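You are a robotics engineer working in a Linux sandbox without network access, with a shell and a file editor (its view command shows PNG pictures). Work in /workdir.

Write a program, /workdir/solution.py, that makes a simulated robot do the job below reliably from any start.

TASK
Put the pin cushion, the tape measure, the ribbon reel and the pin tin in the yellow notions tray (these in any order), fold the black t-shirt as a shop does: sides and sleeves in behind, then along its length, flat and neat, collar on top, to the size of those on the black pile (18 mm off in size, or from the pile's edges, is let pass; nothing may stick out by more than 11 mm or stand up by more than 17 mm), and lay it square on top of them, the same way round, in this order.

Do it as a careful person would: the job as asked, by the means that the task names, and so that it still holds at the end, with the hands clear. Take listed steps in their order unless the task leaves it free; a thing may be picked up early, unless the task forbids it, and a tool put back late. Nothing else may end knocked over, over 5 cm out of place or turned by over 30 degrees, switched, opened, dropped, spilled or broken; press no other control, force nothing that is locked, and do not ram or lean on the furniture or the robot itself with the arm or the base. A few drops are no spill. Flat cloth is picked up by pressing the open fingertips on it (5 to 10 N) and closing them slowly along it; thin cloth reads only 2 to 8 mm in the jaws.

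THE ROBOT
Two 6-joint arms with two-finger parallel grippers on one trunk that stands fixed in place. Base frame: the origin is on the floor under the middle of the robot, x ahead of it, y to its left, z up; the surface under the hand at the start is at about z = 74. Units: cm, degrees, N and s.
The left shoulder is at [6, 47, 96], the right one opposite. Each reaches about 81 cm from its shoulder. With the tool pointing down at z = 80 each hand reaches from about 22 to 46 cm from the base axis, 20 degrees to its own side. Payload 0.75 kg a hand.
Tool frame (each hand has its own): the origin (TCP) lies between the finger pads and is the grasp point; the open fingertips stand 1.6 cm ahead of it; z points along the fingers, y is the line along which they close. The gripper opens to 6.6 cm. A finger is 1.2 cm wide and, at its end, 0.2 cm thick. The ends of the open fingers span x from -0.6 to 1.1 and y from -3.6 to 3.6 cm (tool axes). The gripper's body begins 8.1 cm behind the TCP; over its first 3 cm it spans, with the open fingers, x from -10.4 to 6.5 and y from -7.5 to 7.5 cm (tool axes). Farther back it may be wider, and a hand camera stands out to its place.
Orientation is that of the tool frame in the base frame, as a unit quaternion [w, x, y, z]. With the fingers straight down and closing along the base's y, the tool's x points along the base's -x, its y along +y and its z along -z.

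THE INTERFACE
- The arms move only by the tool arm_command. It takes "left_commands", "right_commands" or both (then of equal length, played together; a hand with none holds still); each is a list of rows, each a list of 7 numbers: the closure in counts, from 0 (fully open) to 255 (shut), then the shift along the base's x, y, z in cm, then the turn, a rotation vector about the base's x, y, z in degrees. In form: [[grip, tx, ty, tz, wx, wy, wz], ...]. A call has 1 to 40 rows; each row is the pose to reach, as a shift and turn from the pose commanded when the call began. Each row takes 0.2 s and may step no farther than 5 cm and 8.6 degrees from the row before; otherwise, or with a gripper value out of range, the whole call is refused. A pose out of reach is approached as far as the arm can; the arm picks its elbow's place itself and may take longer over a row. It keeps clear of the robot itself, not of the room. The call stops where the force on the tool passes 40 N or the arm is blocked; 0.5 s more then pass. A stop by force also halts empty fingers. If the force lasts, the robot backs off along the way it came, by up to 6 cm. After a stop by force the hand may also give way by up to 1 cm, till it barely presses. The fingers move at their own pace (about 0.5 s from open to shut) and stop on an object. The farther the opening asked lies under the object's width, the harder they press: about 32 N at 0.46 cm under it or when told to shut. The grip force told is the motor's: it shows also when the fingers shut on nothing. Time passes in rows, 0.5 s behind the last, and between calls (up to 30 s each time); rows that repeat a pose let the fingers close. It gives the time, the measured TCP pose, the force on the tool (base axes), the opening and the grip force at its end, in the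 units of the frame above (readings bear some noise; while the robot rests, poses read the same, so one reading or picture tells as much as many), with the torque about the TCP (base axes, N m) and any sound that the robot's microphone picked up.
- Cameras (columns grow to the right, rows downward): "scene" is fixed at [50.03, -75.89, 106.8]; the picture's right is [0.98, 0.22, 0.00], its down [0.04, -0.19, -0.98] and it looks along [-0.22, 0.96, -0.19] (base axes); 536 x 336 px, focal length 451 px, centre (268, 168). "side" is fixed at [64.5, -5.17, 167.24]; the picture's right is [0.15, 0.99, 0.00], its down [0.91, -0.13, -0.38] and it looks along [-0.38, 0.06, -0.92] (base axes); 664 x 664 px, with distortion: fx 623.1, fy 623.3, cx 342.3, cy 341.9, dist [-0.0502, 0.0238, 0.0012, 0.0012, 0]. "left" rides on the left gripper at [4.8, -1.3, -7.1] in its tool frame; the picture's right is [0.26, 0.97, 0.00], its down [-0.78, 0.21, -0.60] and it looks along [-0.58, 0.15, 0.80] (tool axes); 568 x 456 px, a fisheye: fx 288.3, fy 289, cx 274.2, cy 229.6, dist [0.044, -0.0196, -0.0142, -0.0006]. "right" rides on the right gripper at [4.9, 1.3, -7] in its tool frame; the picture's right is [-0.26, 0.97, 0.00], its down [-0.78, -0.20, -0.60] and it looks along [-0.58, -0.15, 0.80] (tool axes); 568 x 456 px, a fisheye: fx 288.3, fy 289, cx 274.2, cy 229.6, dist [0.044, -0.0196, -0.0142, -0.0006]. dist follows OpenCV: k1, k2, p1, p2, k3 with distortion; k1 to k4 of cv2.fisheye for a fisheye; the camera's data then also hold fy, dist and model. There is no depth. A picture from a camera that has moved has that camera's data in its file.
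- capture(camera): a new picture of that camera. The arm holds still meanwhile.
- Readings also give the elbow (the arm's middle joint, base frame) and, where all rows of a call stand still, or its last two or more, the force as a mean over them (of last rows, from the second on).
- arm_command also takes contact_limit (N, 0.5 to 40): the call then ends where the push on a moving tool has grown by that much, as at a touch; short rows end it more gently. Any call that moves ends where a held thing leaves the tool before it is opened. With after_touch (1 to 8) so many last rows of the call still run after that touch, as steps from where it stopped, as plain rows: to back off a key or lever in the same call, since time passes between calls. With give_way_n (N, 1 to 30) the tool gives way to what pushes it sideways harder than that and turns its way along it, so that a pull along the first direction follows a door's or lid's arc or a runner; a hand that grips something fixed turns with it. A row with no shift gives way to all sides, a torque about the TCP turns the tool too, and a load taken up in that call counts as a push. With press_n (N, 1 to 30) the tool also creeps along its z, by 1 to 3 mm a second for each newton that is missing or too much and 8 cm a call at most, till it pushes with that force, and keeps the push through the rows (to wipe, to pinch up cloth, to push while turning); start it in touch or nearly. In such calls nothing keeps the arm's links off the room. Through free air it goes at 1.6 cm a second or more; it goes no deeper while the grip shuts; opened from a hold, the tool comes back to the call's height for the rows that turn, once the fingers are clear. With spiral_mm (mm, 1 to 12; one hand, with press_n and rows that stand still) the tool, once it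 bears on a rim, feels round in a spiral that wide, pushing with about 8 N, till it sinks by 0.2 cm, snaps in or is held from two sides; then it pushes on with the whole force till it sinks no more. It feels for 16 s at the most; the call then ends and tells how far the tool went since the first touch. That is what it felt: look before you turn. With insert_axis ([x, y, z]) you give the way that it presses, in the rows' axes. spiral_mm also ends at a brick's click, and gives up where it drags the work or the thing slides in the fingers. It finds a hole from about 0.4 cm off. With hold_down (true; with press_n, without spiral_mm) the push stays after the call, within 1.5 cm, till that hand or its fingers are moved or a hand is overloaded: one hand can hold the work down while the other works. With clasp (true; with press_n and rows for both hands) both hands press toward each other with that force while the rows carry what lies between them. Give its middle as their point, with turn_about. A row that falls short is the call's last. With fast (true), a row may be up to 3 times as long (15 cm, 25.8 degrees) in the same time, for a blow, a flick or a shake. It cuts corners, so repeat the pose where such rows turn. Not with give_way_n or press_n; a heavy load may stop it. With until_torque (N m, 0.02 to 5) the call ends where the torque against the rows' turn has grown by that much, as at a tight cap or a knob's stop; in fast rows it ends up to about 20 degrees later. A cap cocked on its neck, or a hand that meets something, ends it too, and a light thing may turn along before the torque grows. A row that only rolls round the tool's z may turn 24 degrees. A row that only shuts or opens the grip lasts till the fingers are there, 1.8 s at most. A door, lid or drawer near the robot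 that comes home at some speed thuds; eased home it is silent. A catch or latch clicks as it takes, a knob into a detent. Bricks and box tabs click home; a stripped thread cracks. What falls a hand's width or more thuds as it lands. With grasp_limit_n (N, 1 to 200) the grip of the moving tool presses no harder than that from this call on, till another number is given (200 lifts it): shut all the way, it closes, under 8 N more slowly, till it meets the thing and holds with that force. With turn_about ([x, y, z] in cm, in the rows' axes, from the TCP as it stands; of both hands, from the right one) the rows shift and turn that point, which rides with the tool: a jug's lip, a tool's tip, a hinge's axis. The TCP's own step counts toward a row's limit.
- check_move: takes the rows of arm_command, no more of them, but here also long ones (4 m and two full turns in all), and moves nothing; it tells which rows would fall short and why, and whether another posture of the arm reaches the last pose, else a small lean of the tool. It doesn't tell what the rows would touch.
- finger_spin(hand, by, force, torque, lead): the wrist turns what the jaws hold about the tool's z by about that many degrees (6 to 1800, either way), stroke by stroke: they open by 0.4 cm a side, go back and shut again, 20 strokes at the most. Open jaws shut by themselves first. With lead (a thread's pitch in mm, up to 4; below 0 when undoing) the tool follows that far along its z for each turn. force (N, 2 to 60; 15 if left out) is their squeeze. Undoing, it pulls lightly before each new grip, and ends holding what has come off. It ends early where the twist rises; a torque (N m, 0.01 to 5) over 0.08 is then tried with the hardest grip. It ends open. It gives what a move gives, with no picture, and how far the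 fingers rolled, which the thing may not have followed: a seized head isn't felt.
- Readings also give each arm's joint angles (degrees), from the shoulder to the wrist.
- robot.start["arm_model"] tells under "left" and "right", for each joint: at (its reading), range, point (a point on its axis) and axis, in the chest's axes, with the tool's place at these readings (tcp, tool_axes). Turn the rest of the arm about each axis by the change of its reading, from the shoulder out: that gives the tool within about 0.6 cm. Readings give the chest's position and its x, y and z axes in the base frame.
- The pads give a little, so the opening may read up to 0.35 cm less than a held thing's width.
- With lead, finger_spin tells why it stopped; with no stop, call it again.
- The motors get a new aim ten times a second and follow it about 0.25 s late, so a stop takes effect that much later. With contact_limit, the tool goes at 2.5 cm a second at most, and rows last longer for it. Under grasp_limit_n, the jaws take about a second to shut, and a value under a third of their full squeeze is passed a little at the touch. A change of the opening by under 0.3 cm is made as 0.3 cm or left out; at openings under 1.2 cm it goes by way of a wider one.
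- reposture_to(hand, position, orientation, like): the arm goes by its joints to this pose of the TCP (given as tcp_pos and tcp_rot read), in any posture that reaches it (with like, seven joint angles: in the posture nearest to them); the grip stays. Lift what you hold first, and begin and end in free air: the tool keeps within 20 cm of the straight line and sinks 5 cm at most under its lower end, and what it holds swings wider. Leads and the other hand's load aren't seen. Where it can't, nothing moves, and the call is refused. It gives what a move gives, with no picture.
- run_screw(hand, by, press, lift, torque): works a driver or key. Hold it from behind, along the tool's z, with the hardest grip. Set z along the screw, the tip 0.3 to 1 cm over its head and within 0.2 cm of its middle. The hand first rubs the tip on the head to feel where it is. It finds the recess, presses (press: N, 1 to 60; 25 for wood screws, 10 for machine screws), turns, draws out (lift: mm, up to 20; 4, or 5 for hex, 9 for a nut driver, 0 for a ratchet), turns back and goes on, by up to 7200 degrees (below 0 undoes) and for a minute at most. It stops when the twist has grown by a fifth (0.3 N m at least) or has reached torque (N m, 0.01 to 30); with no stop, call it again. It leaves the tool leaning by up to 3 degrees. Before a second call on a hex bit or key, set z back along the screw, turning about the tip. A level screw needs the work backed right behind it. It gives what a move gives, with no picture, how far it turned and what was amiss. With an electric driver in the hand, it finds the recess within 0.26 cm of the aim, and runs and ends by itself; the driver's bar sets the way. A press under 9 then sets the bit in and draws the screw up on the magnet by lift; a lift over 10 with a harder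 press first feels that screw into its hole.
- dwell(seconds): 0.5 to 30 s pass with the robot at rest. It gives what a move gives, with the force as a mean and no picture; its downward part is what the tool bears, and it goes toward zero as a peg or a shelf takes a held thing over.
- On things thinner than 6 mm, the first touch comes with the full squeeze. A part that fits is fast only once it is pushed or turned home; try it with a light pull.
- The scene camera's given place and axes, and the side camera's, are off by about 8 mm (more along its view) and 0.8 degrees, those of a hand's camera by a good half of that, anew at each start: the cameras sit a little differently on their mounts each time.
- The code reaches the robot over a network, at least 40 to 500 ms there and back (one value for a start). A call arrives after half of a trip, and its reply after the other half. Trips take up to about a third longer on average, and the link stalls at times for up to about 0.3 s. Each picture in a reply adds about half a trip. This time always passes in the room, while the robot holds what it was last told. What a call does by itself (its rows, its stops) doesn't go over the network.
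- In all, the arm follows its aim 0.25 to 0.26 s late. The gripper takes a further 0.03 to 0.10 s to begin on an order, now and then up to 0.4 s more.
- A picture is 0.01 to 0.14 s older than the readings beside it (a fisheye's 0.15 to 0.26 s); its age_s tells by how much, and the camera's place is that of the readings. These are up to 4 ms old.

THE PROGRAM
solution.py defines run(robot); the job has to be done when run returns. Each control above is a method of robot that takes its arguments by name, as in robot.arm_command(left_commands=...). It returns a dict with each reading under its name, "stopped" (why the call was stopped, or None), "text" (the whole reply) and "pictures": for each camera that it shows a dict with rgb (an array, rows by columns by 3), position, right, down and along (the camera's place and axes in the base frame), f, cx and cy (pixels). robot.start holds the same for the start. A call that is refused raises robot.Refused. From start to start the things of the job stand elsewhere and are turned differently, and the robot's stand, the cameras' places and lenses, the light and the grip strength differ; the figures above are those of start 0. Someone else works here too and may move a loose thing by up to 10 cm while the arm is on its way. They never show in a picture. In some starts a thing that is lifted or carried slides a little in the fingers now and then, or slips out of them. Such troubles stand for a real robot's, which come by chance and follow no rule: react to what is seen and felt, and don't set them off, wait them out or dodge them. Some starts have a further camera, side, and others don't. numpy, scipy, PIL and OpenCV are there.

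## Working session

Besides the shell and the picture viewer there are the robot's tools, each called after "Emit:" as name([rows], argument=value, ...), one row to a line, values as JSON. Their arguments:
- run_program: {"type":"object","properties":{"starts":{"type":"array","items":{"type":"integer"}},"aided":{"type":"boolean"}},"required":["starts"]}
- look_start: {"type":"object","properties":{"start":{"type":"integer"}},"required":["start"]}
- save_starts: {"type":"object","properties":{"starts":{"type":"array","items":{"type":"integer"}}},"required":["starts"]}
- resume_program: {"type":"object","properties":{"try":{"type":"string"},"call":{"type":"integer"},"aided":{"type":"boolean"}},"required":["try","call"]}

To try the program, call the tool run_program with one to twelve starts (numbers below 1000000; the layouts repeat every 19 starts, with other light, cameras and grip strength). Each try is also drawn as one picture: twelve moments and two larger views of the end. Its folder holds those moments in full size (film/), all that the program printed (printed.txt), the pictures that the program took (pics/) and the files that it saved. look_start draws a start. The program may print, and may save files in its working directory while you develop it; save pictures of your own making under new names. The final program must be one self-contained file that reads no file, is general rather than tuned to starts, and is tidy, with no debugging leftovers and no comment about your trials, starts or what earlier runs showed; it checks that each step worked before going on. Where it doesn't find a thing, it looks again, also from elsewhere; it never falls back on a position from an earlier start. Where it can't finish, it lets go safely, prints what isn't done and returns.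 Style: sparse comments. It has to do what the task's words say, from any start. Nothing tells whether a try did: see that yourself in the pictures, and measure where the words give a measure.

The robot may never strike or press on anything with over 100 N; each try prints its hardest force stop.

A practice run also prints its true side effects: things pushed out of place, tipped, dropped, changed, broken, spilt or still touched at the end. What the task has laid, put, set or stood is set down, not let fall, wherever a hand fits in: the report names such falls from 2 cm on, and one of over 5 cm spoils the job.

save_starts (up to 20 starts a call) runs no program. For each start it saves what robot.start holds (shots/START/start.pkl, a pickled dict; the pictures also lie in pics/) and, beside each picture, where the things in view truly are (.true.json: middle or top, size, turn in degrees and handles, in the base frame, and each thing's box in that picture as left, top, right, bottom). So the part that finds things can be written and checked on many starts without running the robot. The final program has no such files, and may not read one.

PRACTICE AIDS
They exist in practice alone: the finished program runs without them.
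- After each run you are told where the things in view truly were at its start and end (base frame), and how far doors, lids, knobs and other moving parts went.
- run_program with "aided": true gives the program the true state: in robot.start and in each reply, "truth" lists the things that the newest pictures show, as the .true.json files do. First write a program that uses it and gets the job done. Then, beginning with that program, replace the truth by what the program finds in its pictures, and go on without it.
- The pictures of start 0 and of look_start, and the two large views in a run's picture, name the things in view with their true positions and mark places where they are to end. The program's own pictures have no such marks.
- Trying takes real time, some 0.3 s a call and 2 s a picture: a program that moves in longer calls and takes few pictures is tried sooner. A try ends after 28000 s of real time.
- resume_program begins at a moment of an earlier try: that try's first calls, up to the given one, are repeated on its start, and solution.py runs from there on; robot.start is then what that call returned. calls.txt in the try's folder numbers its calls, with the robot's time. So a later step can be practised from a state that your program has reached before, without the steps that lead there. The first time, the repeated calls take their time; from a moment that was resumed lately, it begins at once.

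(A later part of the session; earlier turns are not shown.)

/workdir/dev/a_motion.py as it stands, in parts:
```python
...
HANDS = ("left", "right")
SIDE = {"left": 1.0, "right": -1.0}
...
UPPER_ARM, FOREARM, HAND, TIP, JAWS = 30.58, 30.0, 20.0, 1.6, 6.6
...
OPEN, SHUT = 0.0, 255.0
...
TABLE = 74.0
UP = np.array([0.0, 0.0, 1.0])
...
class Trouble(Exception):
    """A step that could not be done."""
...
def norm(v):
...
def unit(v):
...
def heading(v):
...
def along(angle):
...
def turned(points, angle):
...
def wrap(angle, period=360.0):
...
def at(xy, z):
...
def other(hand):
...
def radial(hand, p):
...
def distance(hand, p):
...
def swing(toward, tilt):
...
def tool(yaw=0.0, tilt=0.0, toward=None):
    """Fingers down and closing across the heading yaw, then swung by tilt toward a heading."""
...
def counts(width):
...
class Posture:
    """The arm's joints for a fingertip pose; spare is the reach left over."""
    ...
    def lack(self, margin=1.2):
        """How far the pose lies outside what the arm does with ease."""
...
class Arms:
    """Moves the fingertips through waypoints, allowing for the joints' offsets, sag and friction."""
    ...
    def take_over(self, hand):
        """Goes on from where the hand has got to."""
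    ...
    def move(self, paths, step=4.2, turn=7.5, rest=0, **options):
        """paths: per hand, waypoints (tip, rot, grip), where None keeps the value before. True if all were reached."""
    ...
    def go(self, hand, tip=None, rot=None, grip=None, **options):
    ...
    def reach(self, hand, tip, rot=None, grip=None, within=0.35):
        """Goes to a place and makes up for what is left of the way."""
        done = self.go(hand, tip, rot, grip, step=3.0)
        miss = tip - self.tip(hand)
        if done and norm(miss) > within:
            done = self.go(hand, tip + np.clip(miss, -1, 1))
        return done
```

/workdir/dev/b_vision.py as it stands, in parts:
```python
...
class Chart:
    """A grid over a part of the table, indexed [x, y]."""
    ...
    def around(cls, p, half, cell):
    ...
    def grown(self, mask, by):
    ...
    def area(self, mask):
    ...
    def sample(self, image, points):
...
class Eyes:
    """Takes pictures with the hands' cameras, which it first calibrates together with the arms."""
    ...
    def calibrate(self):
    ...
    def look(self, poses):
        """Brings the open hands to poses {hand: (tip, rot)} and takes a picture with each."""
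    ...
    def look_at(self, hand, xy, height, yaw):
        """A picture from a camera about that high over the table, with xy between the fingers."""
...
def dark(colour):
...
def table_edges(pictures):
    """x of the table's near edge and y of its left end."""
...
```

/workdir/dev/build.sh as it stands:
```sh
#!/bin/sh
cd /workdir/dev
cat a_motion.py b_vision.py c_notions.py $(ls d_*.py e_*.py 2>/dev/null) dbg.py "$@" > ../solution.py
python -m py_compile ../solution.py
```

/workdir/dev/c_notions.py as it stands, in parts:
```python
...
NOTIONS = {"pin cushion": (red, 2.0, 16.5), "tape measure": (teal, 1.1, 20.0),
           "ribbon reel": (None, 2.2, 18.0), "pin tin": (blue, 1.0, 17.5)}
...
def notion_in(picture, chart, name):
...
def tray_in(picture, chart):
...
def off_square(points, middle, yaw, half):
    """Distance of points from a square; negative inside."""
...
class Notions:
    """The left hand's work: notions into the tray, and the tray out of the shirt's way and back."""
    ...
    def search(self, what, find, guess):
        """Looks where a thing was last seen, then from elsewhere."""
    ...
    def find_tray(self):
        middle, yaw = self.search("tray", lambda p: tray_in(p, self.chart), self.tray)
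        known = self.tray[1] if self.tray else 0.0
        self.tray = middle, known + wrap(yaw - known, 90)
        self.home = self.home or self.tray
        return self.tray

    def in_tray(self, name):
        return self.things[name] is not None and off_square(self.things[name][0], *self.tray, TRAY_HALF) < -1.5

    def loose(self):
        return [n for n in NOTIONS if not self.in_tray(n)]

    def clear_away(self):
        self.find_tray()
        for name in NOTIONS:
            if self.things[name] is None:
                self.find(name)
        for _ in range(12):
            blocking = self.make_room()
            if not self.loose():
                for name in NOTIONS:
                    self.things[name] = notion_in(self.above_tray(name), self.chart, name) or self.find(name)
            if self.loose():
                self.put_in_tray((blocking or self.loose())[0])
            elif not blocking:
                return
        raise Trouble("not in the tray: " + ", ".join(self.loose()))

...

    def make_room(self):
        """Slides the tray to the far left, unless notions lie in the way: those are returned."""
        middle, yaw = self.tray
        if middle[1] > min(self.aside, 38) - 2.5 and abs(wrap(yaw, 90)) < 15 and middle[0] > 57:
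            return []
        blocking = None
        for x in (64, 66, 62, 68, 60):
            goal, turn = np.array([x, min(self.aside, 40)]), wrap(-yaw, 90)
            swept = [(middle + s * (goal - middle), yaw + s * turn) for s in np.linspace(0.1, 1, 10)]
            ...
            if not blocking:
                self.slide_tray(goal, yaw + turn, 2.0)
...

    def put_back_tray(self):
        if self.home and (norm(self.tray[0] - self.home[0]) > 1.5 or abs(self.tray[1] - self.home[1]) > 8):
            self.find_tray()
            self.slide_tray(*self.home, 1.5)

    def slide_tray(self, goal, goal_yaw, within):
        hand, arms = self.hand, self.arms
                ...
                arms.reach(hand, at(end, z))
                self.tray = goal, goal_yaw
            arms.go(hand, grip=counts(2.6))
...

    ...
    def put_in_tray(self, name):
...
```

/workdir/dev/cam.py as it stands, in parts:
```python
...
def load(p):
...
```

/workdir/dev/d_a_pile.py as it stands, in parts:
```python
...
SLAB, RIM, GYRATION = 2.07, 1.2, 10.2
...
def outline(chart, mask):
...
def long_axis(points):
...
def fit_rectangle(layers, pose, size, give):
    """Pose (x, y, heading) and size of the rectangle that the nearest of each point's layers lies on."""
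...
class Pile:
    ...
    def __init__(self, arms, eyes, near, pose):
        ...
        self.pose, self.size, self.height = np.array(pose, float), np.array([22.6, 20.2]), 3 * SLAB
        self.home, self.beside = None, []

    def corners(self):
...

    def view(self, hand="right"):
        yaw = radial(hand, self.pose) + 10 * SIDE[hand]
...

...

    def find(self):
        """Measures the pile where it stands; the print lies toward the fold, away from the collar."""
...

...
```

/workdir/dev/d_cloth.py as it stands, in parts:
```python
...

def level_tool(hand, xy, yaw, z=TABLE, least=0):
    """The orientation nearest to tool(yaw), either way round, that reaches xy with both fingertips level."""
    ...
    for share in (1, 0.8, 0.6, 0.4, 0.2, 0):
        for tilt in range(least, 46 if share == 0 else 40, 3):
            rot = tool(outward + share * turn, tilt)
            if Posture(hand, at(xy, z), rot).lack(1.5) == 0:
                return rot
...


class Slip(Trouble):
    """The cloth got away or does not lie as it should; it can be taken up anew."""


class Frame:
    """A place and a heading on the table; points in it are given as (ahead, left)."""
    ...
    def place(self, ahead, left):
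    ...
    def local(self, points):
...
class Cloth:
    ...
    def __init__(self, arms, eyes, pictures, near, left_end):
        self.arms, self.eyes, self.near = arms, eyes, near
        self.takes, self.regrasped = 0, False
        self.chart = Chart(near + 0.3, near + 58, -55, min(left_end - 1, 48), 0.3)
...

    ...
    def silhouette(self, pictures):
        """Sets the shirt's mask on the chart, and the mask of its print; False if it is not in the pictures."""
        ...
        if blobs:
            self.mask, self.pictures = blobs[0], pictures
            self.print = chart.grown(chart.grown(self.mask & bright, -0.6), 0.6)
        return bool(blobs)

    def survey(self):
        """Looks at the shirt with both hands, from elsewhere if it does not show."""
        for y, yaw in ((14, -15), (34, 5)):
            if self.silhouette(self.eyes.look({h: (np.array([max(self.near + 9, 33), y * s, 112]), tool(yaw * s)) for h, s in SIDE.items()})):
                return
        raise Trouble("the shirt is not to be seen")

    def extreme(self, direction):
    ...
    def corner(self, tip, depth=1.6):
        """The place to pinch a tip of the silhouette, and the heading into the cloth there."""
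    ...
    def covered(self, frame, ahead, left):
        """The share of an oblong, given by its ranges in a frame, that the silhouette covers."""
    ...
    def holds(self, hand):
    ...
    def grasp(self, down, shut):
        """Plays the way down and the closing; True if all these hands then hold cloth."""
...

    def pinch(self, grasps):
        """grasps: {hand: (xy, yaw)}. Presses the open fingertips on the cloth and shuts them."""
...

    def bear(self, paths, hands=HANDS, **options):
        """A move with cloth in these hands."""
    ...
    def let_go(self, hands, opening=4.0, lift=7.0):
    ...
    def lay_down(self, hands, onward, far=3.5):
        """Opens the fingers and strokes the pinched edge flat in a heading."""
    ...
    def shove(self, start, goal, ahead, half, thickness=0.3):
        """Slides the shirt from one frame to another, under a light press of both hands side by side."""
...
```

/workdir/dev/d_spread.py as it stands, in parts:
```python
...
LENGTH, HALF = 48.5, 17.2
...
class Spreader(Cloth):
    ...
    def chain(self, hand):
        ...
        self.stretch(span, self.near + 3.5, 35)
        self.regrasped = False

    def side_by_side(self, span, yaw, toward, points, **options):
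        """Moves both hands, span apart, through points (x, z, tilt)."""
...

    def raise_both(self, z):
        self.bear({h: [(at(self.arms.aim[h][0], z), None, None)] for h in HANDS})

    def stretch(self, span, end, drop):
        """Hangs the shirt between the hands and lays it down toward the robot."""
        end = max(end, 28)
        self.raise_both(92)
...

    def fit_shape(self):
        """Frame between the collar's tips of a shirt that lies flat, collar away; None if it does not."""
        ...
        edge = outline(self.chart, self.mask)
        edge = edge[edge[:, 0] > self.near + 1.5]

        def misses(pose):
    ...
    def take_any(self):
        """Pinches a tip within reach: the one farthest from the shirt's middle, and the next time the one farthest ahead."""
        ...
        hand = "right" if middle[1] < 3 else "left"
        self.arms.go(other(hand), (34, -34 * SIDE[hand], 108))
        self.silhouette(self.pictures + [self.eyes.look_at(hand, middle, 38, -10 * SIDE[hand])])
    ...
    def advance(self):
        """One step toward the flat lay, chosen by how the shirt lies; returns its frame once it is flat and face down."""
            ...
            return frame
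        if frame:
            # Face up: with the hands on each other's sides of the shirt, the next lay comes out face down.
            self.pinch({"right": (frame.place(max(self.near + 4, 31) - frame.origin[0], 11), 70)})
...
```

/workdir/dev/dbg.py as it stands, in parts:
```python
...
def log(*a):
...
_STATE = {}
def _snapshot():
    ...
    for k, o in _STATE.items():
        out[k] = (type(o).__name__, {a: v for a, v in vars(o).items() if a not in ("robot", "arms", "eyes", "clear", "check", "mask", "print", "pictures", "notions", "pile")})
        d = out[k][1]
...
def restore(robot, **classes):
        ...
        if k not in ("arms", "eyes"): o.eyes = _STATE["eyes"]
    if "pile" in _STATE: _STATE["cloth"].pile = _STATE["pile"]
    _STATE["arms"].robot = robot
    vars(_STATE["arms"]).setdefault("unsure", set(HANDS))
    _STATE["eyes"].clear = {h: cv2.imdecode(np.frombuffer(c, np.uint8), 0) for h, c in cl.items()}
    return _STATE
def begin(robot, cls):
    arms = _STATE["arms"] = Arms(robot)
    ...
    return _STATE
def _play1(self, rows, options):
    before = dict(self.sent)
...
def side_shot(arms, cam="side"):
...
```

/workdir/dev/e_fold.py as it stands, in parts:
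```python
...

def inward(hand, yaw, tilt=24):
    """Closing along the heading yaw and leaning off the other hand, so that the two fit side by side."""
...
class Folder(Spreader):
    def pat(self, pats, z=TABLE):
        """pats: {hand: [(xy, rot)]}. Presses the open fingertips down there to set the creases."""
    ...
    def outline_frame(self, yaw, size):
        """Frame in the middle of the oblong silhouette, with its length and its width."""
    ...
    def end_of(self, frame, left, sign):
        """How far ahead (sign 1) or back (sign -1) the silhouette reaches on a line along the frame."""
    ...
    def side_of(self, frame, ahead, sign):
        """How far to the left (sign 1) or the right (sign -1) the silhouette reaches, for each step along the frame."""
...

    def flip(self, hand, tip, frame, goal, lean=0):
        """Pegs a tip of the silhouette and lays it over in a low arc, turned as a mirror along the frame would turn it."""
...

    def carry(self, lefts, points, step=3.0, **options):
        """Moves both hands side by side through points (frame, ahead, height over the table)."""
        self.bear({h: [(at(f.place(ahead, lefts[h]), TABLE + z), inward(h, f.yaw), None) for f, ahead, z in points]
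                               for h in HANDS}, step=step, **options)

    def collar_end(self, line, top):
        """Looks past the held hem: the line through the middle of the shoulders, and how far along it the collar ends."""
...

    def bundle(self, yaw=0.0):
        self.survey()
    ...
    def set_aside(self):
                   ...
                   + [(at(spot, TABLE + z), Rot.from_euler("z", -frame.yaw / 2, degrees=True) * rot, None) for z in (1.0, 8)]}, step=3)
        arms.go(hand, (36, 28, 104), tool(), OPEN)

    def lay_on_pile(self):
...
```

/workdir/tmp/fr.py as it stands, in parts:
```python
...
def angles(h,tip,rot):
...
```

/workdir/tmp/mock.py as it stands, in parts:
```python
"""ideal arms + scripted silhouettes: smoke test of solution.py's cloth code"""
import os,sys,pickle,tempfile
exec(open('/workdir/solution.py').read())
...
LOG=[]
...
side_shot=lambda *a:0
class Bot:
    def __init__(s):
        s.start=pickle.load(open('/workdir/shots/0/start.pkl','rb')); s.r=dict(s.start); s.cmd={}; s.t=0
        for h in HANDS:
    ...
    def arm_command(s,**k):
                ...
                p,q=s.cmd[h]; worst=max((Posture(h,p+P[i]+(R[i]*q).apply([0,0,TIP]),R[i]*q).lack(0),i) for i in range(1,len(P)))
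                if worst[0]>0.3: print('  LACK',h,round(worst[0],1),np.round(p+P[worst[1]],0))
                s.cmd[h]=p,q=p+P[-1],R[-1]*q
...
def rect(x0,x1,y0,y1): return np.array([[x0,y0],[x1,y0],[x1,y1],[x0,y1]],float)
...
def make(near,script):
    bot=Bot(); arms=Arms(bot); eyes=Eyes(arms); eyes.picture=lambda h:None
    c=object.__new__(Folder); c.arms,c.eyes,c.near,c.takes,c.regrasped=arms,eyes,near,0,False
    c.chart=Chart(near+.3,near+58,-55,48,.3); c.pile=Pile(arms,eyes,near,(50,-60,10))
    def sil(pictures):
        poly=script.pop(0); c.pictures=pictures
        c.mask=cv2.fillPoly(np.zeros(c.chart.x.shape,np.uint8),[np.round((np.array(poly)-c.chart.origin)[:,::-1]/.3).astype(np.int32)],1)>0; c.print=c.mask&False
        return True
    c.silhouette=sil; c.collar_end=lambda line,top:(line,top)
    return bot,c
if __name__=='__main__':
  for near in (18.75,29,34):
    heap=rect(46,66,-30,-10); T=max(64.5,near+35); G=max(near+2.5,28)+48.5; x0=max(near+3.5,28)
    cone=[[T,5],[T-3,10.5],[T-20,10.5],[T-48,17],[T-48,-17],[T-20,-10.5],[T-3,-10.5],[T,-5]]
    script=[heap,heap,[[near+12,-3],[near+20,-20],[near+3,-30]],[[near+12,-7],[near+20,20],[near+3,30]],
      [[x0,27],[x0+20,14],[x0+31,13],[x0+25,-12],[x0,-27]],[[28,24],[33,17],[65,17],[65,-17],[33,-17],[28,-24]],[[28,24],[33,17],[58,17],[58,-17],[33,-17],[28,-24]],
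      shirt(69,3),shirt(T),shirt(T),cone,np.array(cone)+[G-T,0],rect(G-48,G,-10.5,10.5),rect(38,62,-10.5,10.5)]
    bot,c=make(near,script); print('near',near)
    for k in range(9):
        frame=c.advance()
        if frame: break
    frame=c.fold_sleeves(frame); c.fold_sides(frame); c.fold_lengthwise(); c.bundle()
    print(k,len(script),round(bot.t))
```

```bash
cd /workdir/dev; cp -r . ../tmp/dev_034; python - <<'E'
import re
def sub(f,a,b,n=1):
    s=open(f).read(); assert s.count(a)>=1,(f,a); open(f,'w').write(s.replace(a,b) if n==0 else s.replace(a,b,n))
def between(f,a,b,new):
    s=open(f).read(); i=s.index(a); j=s.index(b,i+1) if b else len(s); open(f,'w').write(s[:i]+new+s[j:])

# ---- motion
sub('a_motion.py','''            done = self.go(hand, tip + np.clip(miss, -1, 1))
        return done
''','''            done = self.go(hand, tip + np.clip(miss, -1, 1))
        return done

    def rest(self, hand):
        """Lifts the open hand and brings it to its own side, by the joints if the straight way is barred."""
        tip, rot = np.array([34.0, 32 * SIDE[hand], 104.0]), tool()
        lifted = at(self.aim[hand][0], max(self.aim[hand][0][2], TABLE + 16))
        if not self.move({hand: [(lifted, None, None), (tip, rot, OPEN)]}):
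            self.reply = self.robot.reposture_to(
                hand=hand, position=(tip + TIP * UP).tolist(), orientation=np.roll(rot.as_quat(), 1).tolist(),
                like=list(self.robot.start[hand + "_joint angles"]))
            self.take_over(hand)

    def withdraw(self):
        """Sets down whatever the hands hold and takes them clear."""
        for h in HANDS:
            if self.grip[h] == SHUT:
                if self.width(h) > 0.04:
                    self.go(h, at(self.aim[h][0], TABLE + 1), contact_limit=10)
                self.go(h, grip=OPEN)
        for h in sorted(HANDS, key=lambda h: -self.aim[h][0][2]):
            self.rest(h)
''')

# ---- notions
between('c_notions.py','    def clear_away(self):','    def make_room(self):','''    def clear_away(self, aside=True):
        self.find_tray()
        for name in NOTIONS:
            if self.things[name] is None:
                self.find(name)
        for _ in range(12):
            blocking = self.make_room() if aside else []
            if not self.loose():
                picture = self.eyes.look_at(self.hand, self.tray[0], 30, radial(self.hand, self.tray[0]) + 15)
                for name in NOTIONS:
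                    self.things[name] = notion_in(picture, self.chart, name) or self.find(name)
            if self.loose():
                self.put_in_tray((blocking or self.loose())[0])
            elif not blocking:
                return
        raise Trouble("not in the tray: " + ", ".join(self.loose()))

''')
between('c_notions.py','    def put_back_tray(self):','    def slide_tray(','''    def put_back_tray(self):
        if self.home:
            self.find_tray()
            self.slide_tray(*self.home, 1.5)

''')
sub('c_notions.py','''        middle, yaw = self.search("tray", lambda p: tray_in(p, self.chart), self.tray)
        known = self.tray[1] if self.tray else 0.0
        self.tray = middle, known + wrap(yaw - known, 90)
        self.home = self.home or self.tray
        return self.tray
''','''        middle, yaw = self.search("tray", lambda p: tray_in(p, self.chart), self.tray)
        known = self.tray[1] if self.tray else 0.0
        self.tray_moved((middle, known + wrap(yaw - known, 90)))
        self.home = self.home or self.tray

    def tray_moved(self, tray):
        """Notes the tray's new place, and that of the notions in it."""
        if self.home:
            turn = tray[1] - self.tray[1]
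            for name in filter(self.in_tray, NOTIONS):
                xy, axis = self.things[name]
                self.things[name] = tray[0] + turned(xy - self.tray[0], turn), axis + turn
        self.tray = tray
''')
sub('c_notions.py','self.tray = goal, goal_yaw','self.tray_moved((goal, goal_yaw))')

# ---- pile
sub('d_a_pile.py','''        self.home, self.beside = None, []
''','''        self.home, self.beside, self.overhang = None, [], 0.0
''')
between('d_a_pile.py','    def view(self','    def find(self)','''    def sight(self):
        """From a picture from above: the pile's outline and its print, and a function that places such points at a height."""
        yaw = radial("right", self.pose) - 10
        picture, = self.eyes.look({"right": (at(self.pose[:2] - 7 * along(yaw), TABLE + 37), tool(yaw, -6))})
        chart = Chart.around(self.pose, 32, 0.2)
        colour, seen = picture.top(chart, TABLE)
        seen &= chart.x > self.near + 0.5
        for frame in self.beside:
            seen &= off_square(chart.xy, frame.origin, frame.yaw, np.array([14, 12.5])) > 1.5
        blobs = chart.blobs(chart.grown(chart.grown(ndimage.binary_fill_holes(dark(colour) | ~seen) & seen, -1.5), 1.5), 150)
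        if not blobs:
            raise Trouble("the pile is not to be seen")
        blob = min(blobs, key=lambda b: norm(chart.xy[b].mean(0) - self.pose[:2]))
        edge = outline(chart, blob)
        foot, high = picture.place[:2], picture.place[2] - TABLE
        return (edge[chart.sample(chart.grown(seen, -1.0), edge) > 0.5], chart.xy[chart.grown(blob, -1.5) & seen & ~dark(colour)],
                lambda points, z: foot + (points - foot) * (1 - z / high))

    def measure(self):
        """Fits the pile's box to its outline; returns the middle of the print on top."""
        for _ in range(3):
            before = self.pose
            edge, patch, raised = self.sight()
            layers = np.array([raised(edge, z) for z in (1.0, self.height / 2, self.height - 0.8)])
            middle, _, yaw = cv2.minAreaRect(layers[1].astype(np.float32))
            axis = before[2] + wrap(long_axis(patch) - before[2], 180) if len(patch) > 200 else before[2]
            guess = np.r_[middle, axis + wrap(yaw - axis, 90)]
            self.pose, size = fit_rectangle(layers, guess, self.size + self.overhang, 0.4 if self.home is None else 0.02)
            self.size = size - self.overhang
            if norm(self.pose[:2] - before[:2]) < 4:
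                break
        return raised(patch, self.height).mean(0) if len(patch) > 200 else None

''')
sub('d_a_pile.py','''            arms.go(hand, (36, 28, 104), tool(), OPEN)
''','''            arms.rest(hand)
''')
open('d_a_pile.py','a').write('''
    def fetch(self):
        """Brings the pile before the robot, turned so that the shirt can be laid on it away from the robot."""
        self.find()
        if self.slide(np.array([max(self.near + 17, 46), -16, -128]), np.array([4, 3, 14])) > 2.2:
            raise Trouble("the pile could not be slid within reach")

    def put_back(self):
        if self.home is not None:
            self.measure()
            self.slide(self.home, np.array([4, 4, 16]))
            if self.slide(self.home, np.array([0.9, 0.9, 3.5])) > 5:
                raise Trouble("the pile could not be slid back to its place")
            self.home = None
''')

# ---- cloth
sub('d_cloth.py','''class Slip(''','''def pressing(hand, xy, rot):
    """The height to ask for so that the fingertips bear on the table: the arm is stiffer near its shoulder."""
    return TABLE - 0.2 + 0.9 * abs(rot.apply([1.0, 0, 0])[2]) + np.clip(0.015 * (55 - distance(hand, xy)), 0, 0.35)


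class Slip(''')
sub('d_cloth.py','self.takes, self.regrasped = 0, False','self.takes = self.lays = 0')
sub('d_cloth.py','''            self.mask, self.pictures = blobs[0], pictures
''','''            self.mask, self.pictures, self.seen = blobs[0], pictures, black | bright
''')
sub('d_cloth.py','''        for y, yaw in ((14, -15), (34, 5)):
            if self.silhouette(self.eyes.look({h: (np.array([max(self.near + 9, 33), y * s, 112]), tool(yaw * s)) for h, s in SIDE.items()})):
''','''        x = np.clip(self.near + 7, 33, 39)
        for y, yaw in ((14, -15), (34, 5)):
            if self.silhouette(self.eyes.look({h: ((x, y * s, 112), tool(yaw * s)) for h, s in SIDE.items()})):
''')
between('d_cloth.py','    def pinch(self','    def bear(self','''    def pinch(self, grasps, base=0.0):
        """grasps: {hand: (xy, yaw)}. Presses the open fingertips on the cloth, base above the table, and shuts them."""
        down, shut = {}, {}
        for h, (xy, yaw) in grasps.items():
            rot = level_tool(h, xy, yaw)
            z = pressing(h, xy, rot) + base
            down[h] = [(at(xy, z + dz), rot, counts(5.6)) for dz in (8, 2.2, 0.8, 0)]
            shut[h] = [(at(xy, z + 0.3 * s), None, counts(5.6 * (1 - s))) for s in (0.2, 0.4, 0.6, 0.8, 1)]
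        return self.grasp(down, shut)

    def pegs(self, grasps, depth=1.8, margin=0.8):
        """grasps: {hand: (place on the outline, heading into the cloth, rot)}. Pinches the edge from outside, deeper after a miss."""
        for more in (0.0, 1.0, 2.0):
            down, shut, opening = {}, {}, depth + margin + more
            for h, (edge, into, rot) in grasps.items():
                if not self.holds(h):
                    closing = rot.apply([0, 1.0, 0])
                    closing *= np.sign(closing[:2] @ along(into))
                    onward, inside = at(unit(closing[:2]), 0), at(along(into), 0)
                    outer = at(edge, pressing(h, edge, rot) - 0.1 * more) - margin * onward
                    outer += (1.3 + more) * (inside - (inside @ onward) * onward)
                    down[h] = [(outer + opening / 2 * closing + dz * UP, rot, counts(opening)) for dz in (4 if more else 7, 2.2, 0.8, 0)]
                    shut[h] = [(outer + 0.75 * s * opening * onward + (1 - s) * opening / 2 * closing, None, counts(opening * (1 - s)))
                               for s in (0.25, 0.5, 0.75, 1)]
            if self.grasp(down, shut):
                return True
        self.let_go(grasps)
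        return False

''')
sub('d_cloth.py','''def level_tool(hand, xy, yaw, z=TABLE, least=0):''','''def level_tool(hand, xy, yaw):''')
sub('d_cloth.py','range(least, 46','range(0, 46')
sub('d_cloth.py','Posture(hand, at(xy, z), rot).lack(1.5)','Posture(hand, at(xy, TABLE), rot).lack(1.5)')
sub('d_cloth.py','''def pressing(''','''def yaw_of(rot):
    return heading(rot.apply([-1.0, 0, 1.0]))


def pressing(''')

# ---- spread
sub('d_spread.py','''        self.regrasped = False
''','''        self.lays = 0
''')
between('d_spread.py','    def side_by_side(','    def raise_both(','''    def side_by_side(self, span, yaws, toward, points, shift=0.0, **options):
        """Moves both hands, span apart, through points (x, z, tilt)."""
        self.bear({h: [((x, s * span / 2 + shift, z), tool(yaws[h], tilt, -toward * s), None) for x, z, tilt in points]
                   for h, s in SIDE.items()}, **options)

''')
between('d_spread.py','    def stretch(','    def fit_shape(','''    def stretch(self, span, end, drop, shift=0.0):
        """Hangs the shirt between the hands and lays it down toward the robot."""
        end = max(end, 28)
        far = min(end + drop + 3, 75 - 0.45 * abs(shift))
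        self.raise_both(92)
        self.side_by_side(span, {"left": -50, "right": 50}, 50,
                          [(48, TABLE + drop + 8, 40), (far, TABLE + drop + 4, 50), (end, TABLE + 2, 10)], shift)
        self.let_go(HANDS)

    def span(self, grasped):
        """How far apart the hands can hold what they have just taken from the table."""
        if not grasped:
            self.let_go(HANDS)
            raise Slip("a corner of the shirt could not be pinched")
        return norm(self.arms.aim["left"][0] - self.arms.aim["right"][0]) + 0.6

    def neighbours(self):
        """If the shirt lies folded along a diagonal: two corners next to each other, and the hand that gets the far one."""
        tips = {h: self.extreme([-0.4, s]) for h, s in SIDE.items()}
        fold = Frame((tips["left"] + tips["right"]) / 2, heading(tips["left"] - tips["right"]) - 90)
        far = self.extreme(along(fold.yaw))
        ahead, left = fold.local(far)
        log("diagonal?", tips, ahead, left)
        hand = "left" if left > 0 else "right"
        if norm(tips["left"] - tips["right"]) > 46 and 19 < ahead < 39 and abs(left) < 22 and distance(hand, far) < 73:
            return {**tips, hand: far}, hand

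    def lay_by_neighbours(self, tips, hand):
        """Two sleeves leave the hem far off; the nearer pair of a sleeve and a hem corner leaves it at that hand's side."""
        span = self.span(self.pinch({h: self.corner(tip) for h, tip in tips.items()}))
        if span > 41:
            self.stretch(span, 26.5, 38)
        else:
            self.stretch(span, max(self.near + 3.5, 31.5), 36, -8 * SIDE[hand])

    def hem(self):
        """Frame in the middle of the hem, heading out of the shirt, and half its length, if the hem lies open."""
        found = []
        for out in range(0, 360, 15):
            left, right = self.extreme(along(out + 45)), self.extreme(along(out - 45))
            edge, half = Frame((left + right) / 2, heading(left - right) - 90), norm(left - right) / 2
            if abs(half - HALF) < 1.8 and max(left[0], right[0]) > self.near + 1.5:
                missing = 1 - self.covered(edge, (-15, -1.5), (2 - half, half - 2))
                beside = sum(self.covered(edge, (-15, -1.5), side) for side in ((half + 2.5, half + 6), (-half - 6, -half - 2.5)))
                beyond = self.covered(edge, (1.5, 4), (-half, half))
                if missing < 0.06 and beside < 0.1 and beyond < 0.1:
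                    found.append((abs(half - HALF) + 10 * (missing + beside + beyond), edge, half))
        log("hem?", [(f[0], f[1].origin, f[1].yaw, f[2]) for f in found[:1] + found[-1:]])
        return min(found, key=lambda f: f[0])[1:] if found else None

    def use_hem(self, edge, half):
        """Lays the shirt by its hem if both corners can be had; else brings them nearer, or takes one of them."""
        ends = [(edge.place(0, s * half), edge.yaw - 135 * s) for s in (1, -1)]
        corners = min((dict(zip(HANDS, pair)) for pair in (ends, ends[::-1])),
                      key=lambda pair: sum(distance(h, pair[h][0]) ** 2 for h in HANDS))
        reach = {h: distance(h, corners[h][0]) for h in HANDS}
        if all(reach[h] < 68.5 and corners[h][0][0] > max(self.near + 1, 24.5, 0.6 * reach[h] - 11) for h in HANDS):
            self.lay_by_hem(corners)
        elif abs(wrap(edge.yaw)) < 40:
            self.shove(edge, Frame((min(edge.origin[0] - 2, 59), 0), 0), -9, 11)
        else:
            hand = max(HANDS, key=lambda h: corners[h][0][0])
            self.lays += 9 * (not self.pinch({hand: self.corner(corners[hand][0])}))

    def lay_by_hem(self, corners):
        """Hangs the shirt from the corners of its hem and draws it down toward the robot in one sweep."""
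        line = heading(corners["left"][0] - corners["right"][0])
        rots = {h: level_tool(h, corners[h][0], line) for h in HANDS}
        span = self.span(self.pegs({h: (*corners[h], rots[h]) for h in HANDS}))
        yaws = {h: np.copysign(90, wrap(yaw_of(rots[h]) + 90 - line)) for h in HANDS}
        self.raise_both(88)
        self.side_by_side(span, yaws, 22, [(48, 125, 60)])
        self.side_by_side(span, yaws, 22, [(71, 124, 80), (69, 116, 72), (50, 97, 45), (30, 77, 10), (24.5, 75.3, 0)], step=4.6, turn=8)
        self.lay_down(HANDS, 180, 1.5)

''')
sub('d_spread.py','end = max(end, 28)','end = max(end, 26.5)')
sub('d_spread.py','''        edge = edge[edge[:, 0] > self.near + 1.5]
''','''        edge = edge[(edge[:, 0] > self.near + 1.5) & (self.chart.sample(self.chart.grown(self.seen, -1.0), edge) > 0.5)]
        if self.chart.area(self.mask) < 900:
            return None
''')
between('d_spread.py','''        if frame:
            # Face up''',None,'''        self.lays += 1
        if frame:
            # Face up: with the hands on each other's sides of the shirt, the next lay comes out face down.
            self.pinch({"right": (frame.place(max(self.near + 4, 31) - frame.origin[0], 11), 70)})
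        elif self.lays < 7 and (hem := self.hem()):
            self.use_hem(*hem)
        elif self.lays < 3 and (pair := self.neighbours()):
            self.lay_by_neighbours(*pair)
        else:
            self.take_any()
''')
sub('d_spread.py','self.arms.go(other(hand), (34, -34 * SIDE[hand], 108))','self.arms.rest(other(hand))')

# ---- fold
between('e_fold.py','    def flip(self','    def carry(self','''    def flip(self, hand, tip, frame, across, ahead=None, closing=None):
        """Pegs a tip of the silhouette and lays it over in a low arc, as a mirror at across / 2 from the frame's axis would."""
        arms, s = self.arms, SIDE[hand]
        into = self.corner(tip)[1]
        rot = level_tool(hand, tip, (into if closing is None else closing) + 90)
        if not self.pegs({hand: (tip, into, rot)}, 2.0):
            return
        start, yaw = arms.aim[hand][0][:2], yaw_of(rot)
        here = frame.local(start)
        goal = frame.place(here[0] if ahead is None else ahead, s * min(across - s * here[1], s * here[1] - 2))
        turn, lean = np.clip(wrap(2 * (frame.yaw - yaw)), -90, 90), 0 if ahead is None else 15
        low = 1.3 + np.clip(2 * (distance(hand, goal) - 70.5), 0, 4)
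        arc = [(at(start + a * (goal - start), TABLE + 0.27 * norm(goal - start) * (1 - abs(2 * a - 1) ** 1.6) + low * min(1, 4 * a)),
                tool(yaw + a * turn, lean * a, frame.yaw + 90 * s), None) for a in np.linspace(0, 1, 9)[1:]]
        self.bear({hand: arc}, [hand], step=3)
        self.let_go([hand], 2.5)

    def fold_sleeves(self, frame):
        """Returns the frame between the collar's tips, with both sleeves laid over the back."""
        goal = Frame((np.clip(64.5, self.near + 35, self.near + 40.5), 0), 0)
        for _ in range(3):
            if norm(frame.origin - goal.origin) > 2:
                step = Frame((max(goal.origin[0], frame.origin[0] - 7), 0), 0)
                self.shove(frame, step, max(self.near + 4, 32) - step.origin[0], 12)
                self.survey()
                frame = self.fit_shape() or step
        for h, s in SIDE.items():
            for _ in range(3):
                self.flip(h, self.extreme(turned([0.25, s], frame.yaw)), frame, 21.6)
                self.survey()
                side = self.side_of(frame, np.arange(-4, -19, -1), s)
                log("SIDES", side[::2].round(1))
                if side.max() < 12.3:
                    break
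            else:
                raise Slip("a sleeve would not stay folded in")
        return frame

    def fold_sides(self, frame):
        """Slides the hem onto the table and lays its corners over."""
        goal = Frame((max(self.near + 2.5, 28) + LENGTH, 0), 0)
        self.shove(frame, goal, 63.5 - goal.origin[0], 8.5, 0.7)
        self.survey()
        back = self.end_of(goal, 0, -1)
        levels = np.r_[back + np.arange(43, 24, -2), back + 5]
        left, right = self.side_of(goal, levels, 1), self.side_of(goal, levels, -1)
        slope, middle = np.polyfit(levels - back, (left - right) / 2, 1, w=np.r_[np.ones(10), 2.0 * (left[-1] + right[-1] > 28)])
        frame = Frame(goal.place(back, middle), np.degrees(np.arctan(slope)))
        log("HEM", frame.origin, frame.yaw, left[-1], right[-1])
        for h, s in SIDE.items():
            for _ in range(3):
                tip = self.extreme(turned([-0.4, s], frame.yaw))
                log("CORNER", h, frame.local(tip))
                if s * frame.local(tip)[1] > 11.6:
                    self.flip(h, tip, frame, 18.8, 0.9, frame.yaw - 75 * s)
                    self.survey()

    def fold_lengthwise(self):
        frame, length, width = self.outline_frame(0, (46, 21))
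        sides = np.array([self.side_of(frame, np.arange(19, -22, -2), s) for s in (1, -1)])
        lefts = {h: s * (width / 2 - 2.2) for h, s in SIDE.items()}
        hem = {h: self.end_of(frame, lefts[h], -1) for h in HANDS}
        log("STRIP", frame.origin, frame.yaw, length, width, hem, sides[:, ::2].round(1))
        side_shot(self.arms)
        if length < LENGTH - 4 or abs(width - FOLDED[1]) > 2.3 or np.abs(sides - width / 2).max() > 2:
            raise Slip("the sides are not folded in straight")
        if not self.pegs({h: (frame.place(hem[h], lefts[h]), frame.yaw, inward(h, frame.yaw)) for h in HANDS}, 2.0):
            raise Slip("the hem could not be pinched")
        line = Frame(frame.place((24 - frame.origin[0]) / along(frame.yaw)[0], 0), frame.yaw)
        top = length / 2 - np.mean(list(hem.values())) - 10.5
        self.carry(lefts, [(line, 2.5, 5), (line, -1, 20), (line, 0.3 * top, 20), (line, top - 12, 14)], rest=2)
        line, top = self.collar_end(line, top)
        self.carry(lefts, [(line, top - 6, 9), (line, top - 0.7, 4), (line, top + 1.6, 1.8)], step=2)
        self.lay_down(HANDS, line.yaw)

''')
sub('e_fold.py','''def inward(''','''FOLDED = np.array([24.4, 21.5])


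def inward(''')
between('e_fold.py','    def bundle(self',None,'''    def bundle(self):
        """Frame, length and width of the folded shirt on the table."""
        self.survey()
        frame, length, width = self.outline_frame(0, (24, 21))
        widest = np.abs(frame.local(self.chart.xy[self.mask])[:, 1]).max()
        log("BUNDLE", frame.origin, frame.yaw, length, width, widest)
        side_shot(self.arms)
        if not 22.5 < length < 28.5 or abs(width - FOLDED[1]) > 2.2 or widest > width / 2 + 2:
            raise Slip("the shirt is not folded to size")
        return frame, length, width

    def slide(self, hand, start, goal, base=0.0):
        """Slides and turns the folded shirt from one frame to another under the open fingers."""
        rot = level_tool(hand, start.origin, radial(hand, start.origin))
        spin = Rot.from_euler("z", goal.yaw - start.yaw, degrees=True)
        self.arms.move({hand: [(at(start.origin, TABLE + base + z), rot, OPEN) for z in (8, 3, 1.1)]
                        + [(at(goal.origin, TABLE + base + z), spin * rot, None) for z in (1.0, 3, 8)]}, step=2.5, turn=4)

    def fold(self):
        """Folds the shirt, beginning anew where a step fails, and leaves it at the left."""
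        while self.arms.reply["time_s"] < PATIENCE:
            try:
                log("STEP")
                if frame := self.advance():
                    log("FLAT")
                    self.fold_sides(self.fold_sleeves(frame))
                    self.fold_lengthwise()
                    return self.set_aside()
            except Slip as slip:
                log("SLIP", slip)
                if not any(map(self.holds, HANDS)):
                    self.arms.withdraw()
        raise Trouble("the shirt could not be folded neatly")

    def set_aside(self):
        """Sets the side creases, then slides the folded shirt out of the pile's way."""
        frame, length, width = self.bundle()
        self.pat({h: [(frame.place(a, s * (width / 2 - 1.3)), inward(h, frame.yaw)) for a in (length / 2 - 4.5, length / 2 - 13.5)]
                  for h, s in SIDE.items()})
        self.arms.rest("right")
        self.slide("left", frame, Frame((max(self.near + 16, 45), min(17, self.chart.y.max() - 30)), 0))
        self.pile.beside = [self.bundle()[0]]
        self.arms.rest("left")


# ---------------------------------------------------------------- onto the pile

class Stacker(Folder):

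    def lay_on_pile(self):
        """Hangs the folded shirt from its fold and lays it down collar first, which turns it face up."""
        pile = self.pile
        frame, length, width = self.bundle()
        lefts = {h: s * (width / 2 - 2.6) for h, s in SIDE.items()}
        if not self.pegs({h: (frame.place(self.end_of(frame, lefts[h], -1), lefts[h]), frame.yaw,
                              swing(frame.yaw, 25) * inward(h, frame.yaw)) for h in HANDS}, 2.2, 0.9):
            raise Slip("the fold could not be pinched")
        goal, top = Frame(pile.pose, wrap(pile.pose[2] - 180)), pile.height
        halfway = Frame((frame.origin + goal.place(-17.8, 0)) / 2, (frame.yaw + goal.yaw) / 2)
        pile.beside = []
        self.carry(lefts, [(frame, -length / 2 + 1.5 + 0.6 * z, z) for z in (4, 12, 20)]
                   + [(frame, 2, top + 27), (halfway, 0, top + 27), (goal, -17.8, top + 25.5)], rest=3)
        side_shot(self.arms, "scene")
        self.carry(lefts, [(goal, 3.7, top + 4), (goal, 5.8, top + 2.5), (goal, 7.4, top + 1.8)], step=2.2)
        self.lay_down(HANDS, goal.yaw)
        self.arms.rest("left")
        return goal

    def on_pile(self, goal):
        """Frame and size of the shirt on the pile, and how far anything sticks out of that oblong."""
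        edge, patch, raised = self.pile.sight()
        edge = raised(edge, self.pile.height + 1.1)
        pose, size = fit_rectangle(edge[None], (*goal.origin, goal.yaw), FOLDED, 3.0)
        out = off_square(edge, pose[:2], pose[2], size / 2).max()
        log("ONPILE", goal.local(pose[:2]), pose[2] - goal.yaw, size, out, len(patch) and goal.local(raised(patch, self.pile.height + 2).mean(0)))
        side_shot(self.arms)
        side_shot(self.arms, "scene")
        return Frame(pose, pose[2]), size, out

    def square_up(self, goal):
        """Slides the shirt square on the pile and presses it flat."""
        top = self.pile.height
        for pats in (True, False, False, False):
            frame, size, out = self.on_pile(goal)
            if np.abs(size - FOLDED).max() > 3.5 or norm(frame.origin - goal.origin) > 8:
                raise Slip("the shirt did not land on the pile")
            if norm(frame.origin - goal.origin) > 0.6 or abs(frame.yaw - goal.yaw) > 3:
                self.slide("right", frame, goal, top)
            elif not pats:
                break
            if pats:
                self.pat({"right": [(goal.place(a, b), tool(goal.yaw)) for a, b in ((10, -5.5), (10, 5.5), (1, 0), (-4, 0))]}, TABLE + top + 0.3)
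        return size, out

    def stack(self):
        self.fold()
        self.pile.fetch()
        size, out = self.square_up(self.lay_on_pile())
        self.pile.overhang, self.pile.height = size - self.pile.size, self.pile.height + SLAB
''')
sub('e_fold.py','FOLDED = np.array([24.4, 21.5])\n','FOLDED = np.array([24.4, 21.5])\nPATIENCE = 1000.0\n')
sub('e_fold.py','''                               for h in HANDS}, step=step''','''                   for h in HANDS}, step=step''')
E
grep -n "joint" /workdir/runs/034_start8/log.txt | head -3; python - <<'E'
import pickle
s=pickle.load(open('/workdir/shots/0/start.pkl','rb')); print([k for k in s])
E
cat > f_main.py <<'E'


# ---------------------------------------------------------------- the job

def attempt(arms, what, step):
    """Does a step and takes the hands clear; if it fails, says so and returns False."""
    try:
        step()
        return True
    except (Trouble, arms.robot.Refused) as trouble:
        print("Not done: %s (%s)" % (what, trouble))
        return False
    finally:
        arms.withdraw()


def run(robot):
    arms = Arms(robot)
    eyes = Eyes(arms)
    pictures = eyes.calibrate()
    near, left_end = table_edges(pictures)
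    notions = Notions(arms, eyes, pictures, near, left_end)
    shirt = Stacker(arms, eyes, pictures, near, left_end)
    keep(arms=arms, eyes=eyes, notions=notions, cloth=shirt, pile=shirt.pile)
    arms.rest("right")
    if attempt(arms, "putting the notions in the tray, and all that follows", notions.clear_away):
        attempt(arms, "folding the shirt and laying it on the pile", shirt.stack)
        attempt(arms, "putting the pile back", shirt.pile.put_back)
    if attempt(arms, "putting the tray back", notions.put_back_tray):
        attempt(arms, "keeping the notions in the tray", lambda: notions.clear_away(aside=False))
    side_shot(arms)
    side_shot(arms, "scene")
E
python - <<'E'
s=open('/workdir/dev/dbg.py').read()
i=s.index('def begin('); j=s.index('def _play1')
s=s[:i]+'''def keep(**k):
    _STATE.update(k)
    log("table", k["cloth"].near, k["notions"].aside, "pile", k["pile"].pose, "tray", k["notions"].tray)
'''+s[j:]
s=s.replace('"mask", "print", "pictures",','"mask", "print", "pictures", "seen",')
s=s.replace('''    if "pile" in _STATE: _STATE["cloth"].pile = _STATE["pile"]
''','''    _STATE["cloth"].pile = _STATE["pile"]
    vars(_STATE["pile"]).setdefault("overhang", 0.0)
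    vars(_STATE["cloth"]).setdefault("lays", 0)
''')
open('/workdir/dev/dbg.py','w').write(s)
E
sed -i 's/e_\*.py 2/e_*.py f_*.py 2/' build.sh; ./build.sh && echo ok
```

```text
['stopped', 'text', 'time_s', 'left_tcp_pos', 'left_tcp_rot', 'left_force', 'left_ft_torque', 'left_gripper_width', 'left_grip_force', 'left_joint angles', 'left_elbow', 'right_tcp_pos', 'right_tcp_rot', 'right_force', 'right_ft_torque', 'right_gripper_width', 'right_grip_force', 'right_joint angles', 'right_elbow', 'chest position', 'chest axes', 'pictures', 'arm_model']
ok
```

```bash
cd /workdir; sed -i 's/self.stretch(span, 26.5, 38)/self.stretch(span, self.near - 1.5, 38)/' dev/d_spread.py; dev/build.sh; python - <<'E'
s=open('tmp/mock.py').read()
s=s.replace("c=object.__new__(Folder); c.arms,c.eyes,c.near,c.takes,c.regrasped=arms,eyes,near,0,False","c=object.__new__(Stacker); c.arms,c.eyes,c.near,c.takes,c.lays=arms,eyes,near,0,0")
s=s.replace("c.print=c.mask&False","c.print=c.mask&False; c.seen=c.mask|True")
s=s.replace("if worst[0]>0.3: print('  LACK',h,round(worst[0],1),np.round(p+P[worst[1]],0))","""if worst[0]>0.3: print('  LACK',h,round(worst[0],1),np.round(p+P[worst[1]],0),[f.name for f in traceback.extract_stack()][-6:-3])
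                if os.environ.get('T') and any(f.name==os.environ['T'] for f in traceback.extract_stack()): print(h,[(np.round(p+P[i]).astype(int).tolist(),int(np.degrees(np.arccos(-(R[i]*q).as_matrix()[2,2]))),int(Posture(h,p+P[i]+(R[i]*q).apply([0,0,TIP]),R[i]*q).angles[5])) for i in range(len(P)-1,0,-6)][::-1])""")
s=s.replace("import os,sys,pickle,tempfile","import os,sys,pickle,tempfile,traceback")
s=s.replace("class Bot:\n","class Bot:\n    Refused=KeyError\n")
s=s.replace("    return bot,c\n","""    def sight():
        p=c.pile; K=np.vstack([p.corners(),p.corners()[:1]]); K=p.pose[:2]+(K-p.pose[:2])*(1.07 if not p.beside else 1)
        e=np.vstack([np.linspace(K[i],K[i+1],100) for i in range(4)]); return e,p.pose[:2]+np.outer(np.linspace(-8,4,300),along(p.pose[2]))+.01*np.random.randn(300,2),lambda q,z:q
    c.pile.sight=sight
    return bot,c
""")
i=s.index("if __name__=='__main__':")
s=s[:i]+'''if __name__=='__main__':
  for near,m in ((18.75,1),(29,-1),(34,1)):
    heap=rect(46,66,-30,-10); T=np.clip(64.5,near+35,near+40.5); G=max(near+2.5,28)+48.5; x0=max(near+3.5,26.5); e=max(near+3.5,31.5); A=max(near+16,45)
    half=[[T,5],[T-3,10.5],[T-20,10.5],[T-48,17],[T-48,-17],[T-19,-17],[T-9,-24.5],[T,-5]]
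    cone=np.array([[T,5],[T-3,10.5],[T-20,10.5],[T-48,17],[T-48,-17],[T-20,-10.5],[T-3,-10.5],[T,-5]]); one=cone.copy(); one[3]=[T-48,10.5]
    script=[heap,heap,[[near+12,-3],[near+20,-20],[near+3,-30]],[[near+12,-7],[near+20,20],[near+3,30]]]
    if near<20: script+=[[[x0,27],[x0+20,14],[x0+31,13],[x0+25,-12],[x0,-27]],[[28,24],[33,17],[69,17],[69,-17],[33,-17],[28,-24]],[[28,24],[33,17],[58,17],[58,-17],[33,-17],[28,-24]]]
    else: script+=[np.array([[x0,26],[x0+24,-4],[x0,-26]])*[1,m],np.array([[e-1,-14],[e+32,-20],[e+38,22],[e+20,28],[e-1,26]])*[1,m]]
    script+=[shirt(71,3)]+([shirt(64)] if near<20 else [])+([shirt(T)])+[half,cone,cone+[G-T,0],one+[G-T,0],rect(G-48,G,-10.5,10.5),rect(38,62,-10.5,10.5)]+2*[rect(A-12,A+12,6.5,27.5)]
    bot,c=make(near,script); print('near',near); LOG.clear()
    try: attempt(c.arms,'shirt',c.stack); attempt(c.arms,'back',c.pile.put_back)
    except IndexError: traceback.print_exc(); print('\\n'.join(l[:150] for l in LOG if l[0]!='#'))
    print(len(script),round(bot.t),c.pile.pose.round(1),sum(l.startswith('PUSH') for l in LOG))
'''
open('tmp/mock.py','w').write(s)
E
time python tmp/mock.py
```

```text
near 18.75
  LACK right 4.1 [ 43. -45.  94.] ['push', 'move', '<genexpr>']
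0 355 [ 49.4 -60.1   9.8] 7
near 29
  LACK right 4.1 [ 42. -41.  94.] ['push', 'move', '<genexpr>']
  LACK right 4.4 [ 49. -59.  94.] ['push', 'move', '<genexpr>']
0 343 [ 49.9 -60.6   8.8] 7
near 34
  LACK right 4.1 [ 46. -43.  94.] ['push', 'move', '<genexpr>']
0 329 [  49.7  -60.  -349.4] 8
real	0m22.526s
user	0m21.157s
sys	0m1.332s
```

```bash
cd /workdir; T=push python tmp/mock.py 2>&1 | grep -A1 LACK | head -8; T=lay_on_pile python tmp/mock.py | tail -18 | cut -c1-250;  T=lay_by_hem python tmp/mock.py | tail -14 | cut -c1-250
```

```text
  LACK right 4.1 [ 43. -45.  94.] ['push', 'move', '<genexpr>']
right [([42, -46, 94], 16, -96), ([43, -45, 94], 17, -140), ([43, -45, 94], 23, -165), ([43, -45, 94], 20, 168), ([43, -45, 95], 17, 152), ([44, -45, 94], 17, 106), ([44, -45, 76], 17, 114)]
--
  LACK right 4.1 [ 42. -41.  94.] ['push', 'move', '<genexpr>']
right [([42, -41, 94], 16, 103), ([42, -41, 95], 16, 148), ([41, -42, 94], 25, 165), ([42, -41, 94], 26, -164), ([42, -41, 95], 17, -152), ([42, -42, 95], 17, -107), ([41, -42, 76], 17, -115)]
--
  LACK right 4.4 [ 49. -59.  94.] ['push', 'move', '<genexpr>']
right [([47, -53, 94], 18, -119), ([48, -58, 95], 30, -164), ([49, -59, 94], 2, 175), ([50, -60, 95], 15, 168), ([50, -62, 94], 19, 150), ([52, -69, 94], 17, 90), ([54, -76, 95], 12, 47)]
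  LACK right 4.4 [ 49. -59.  94.] ['push', 'move', '<genexpr>']
0 343 [ 49.9 -60.6   8.8] 7
near 34
  LACK right 4.1 [ 46. -43.  94.] ['push', 'move', '<genexpr>']
left [([36, 26, 109], 2, -30), ([39, 14, 115], 4, -30)]
right [([39, -21, 101], 12, -1), ([39, -14, 115], 4, 30)]
left [([38, 18, 105], 13, -1), ([38, 24, 89], 22, 54), ([38, 25, 77], 17, 89)]
right [([38, -7, 104], 15, 13), ([38, 5, 89], 30, -11), ([38, 9, 78], 35, -16)]
left [([39, 25, 77], 17, 90)]
right [([39, 9, 77], 35, -18)]
left [([41, 26, 80], 22, 99), ([48, 26, 92], 25, 86), ([51, 26, 106], 25, 74), ([47, 15, 111], 26, 46), ([40, 0, 111], 31, 10), ([36, -15, 109], 59, -25), ([34, -23, 108], 73, -61)]
right [([41, 9, 80], 27, -43), ([48, 8, 93], 39, -51), ([51, 8, 107], 57, -60), ([50, -2, 111], 46, -71), ([48, -16, 111], 27, -86), ([47, -29, 110], 24, -112), ([47, -35, 109], 23, -125)]
left [([39, -16, 101], 56, -38), ([45, -10, 92], 38, -23), ([50, -4, 85], 27, -13)]
right [([53, -28, 100], 22, -127), ([58, -21, 91], 24, -128), ([63, -15, 85], 31, -132)]
left [([50, -4, 85], 27, -13), ([52, -1, 94], 30, -8)]
right [([63, -15, 85], 31, -132), ([65, -13, 94], 41, -134)]
left [([44, 14, 100], 18, -22), ([34, 32, 107], 1, -28)]
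0 329 [  49.7  -60.  -349.4] 8
left [([63, 19, 93], 26, -45)]
right [([32, 13, 93], 32, 45)]
left [([62, 19, 95], 27, -51), ([54, 18, 112], 42, -86), ([46, 18, 128], 62, -138)]
right [([33, 11, 95], 34, 42), ([40, -4, 112], 47, 9), ([46, -17, 128], 62, -43)]
left [([50, 17, 127], 65, -136), ([68, 17, 124], 80, -125), ([54, 17, 106], 54, -147), ([41, 17, 90], 30, -155), ([24, 16, 77], 0, -150)]
right [([50, -17, 127], 65, -45), ([68, -17, 124], 80, -57), ([54, -17, 106], 54, -36), ([40, -17, 90], 29, -26), ([24, -16, 77], 0, -31)]
left [([23, 16, 86], 1, -152)]
right [([23, -16, 86], 2, -29)]
  LACK right 4.1 [ 42. -41.  94.] ['push', 'move', '<genexpr>']
  LACK right 4.4 [ 49. -59.  94.] ['push', 'move', '<genexpr>']
0 343 [ 49.9 -60.6   8.8] 7
near 34
  LACK right 4.1 [ 46. -43.  94.] ['push', 'move', '<genexpr>']
0 329 [  49.7  -60.  -349.4] 8
```

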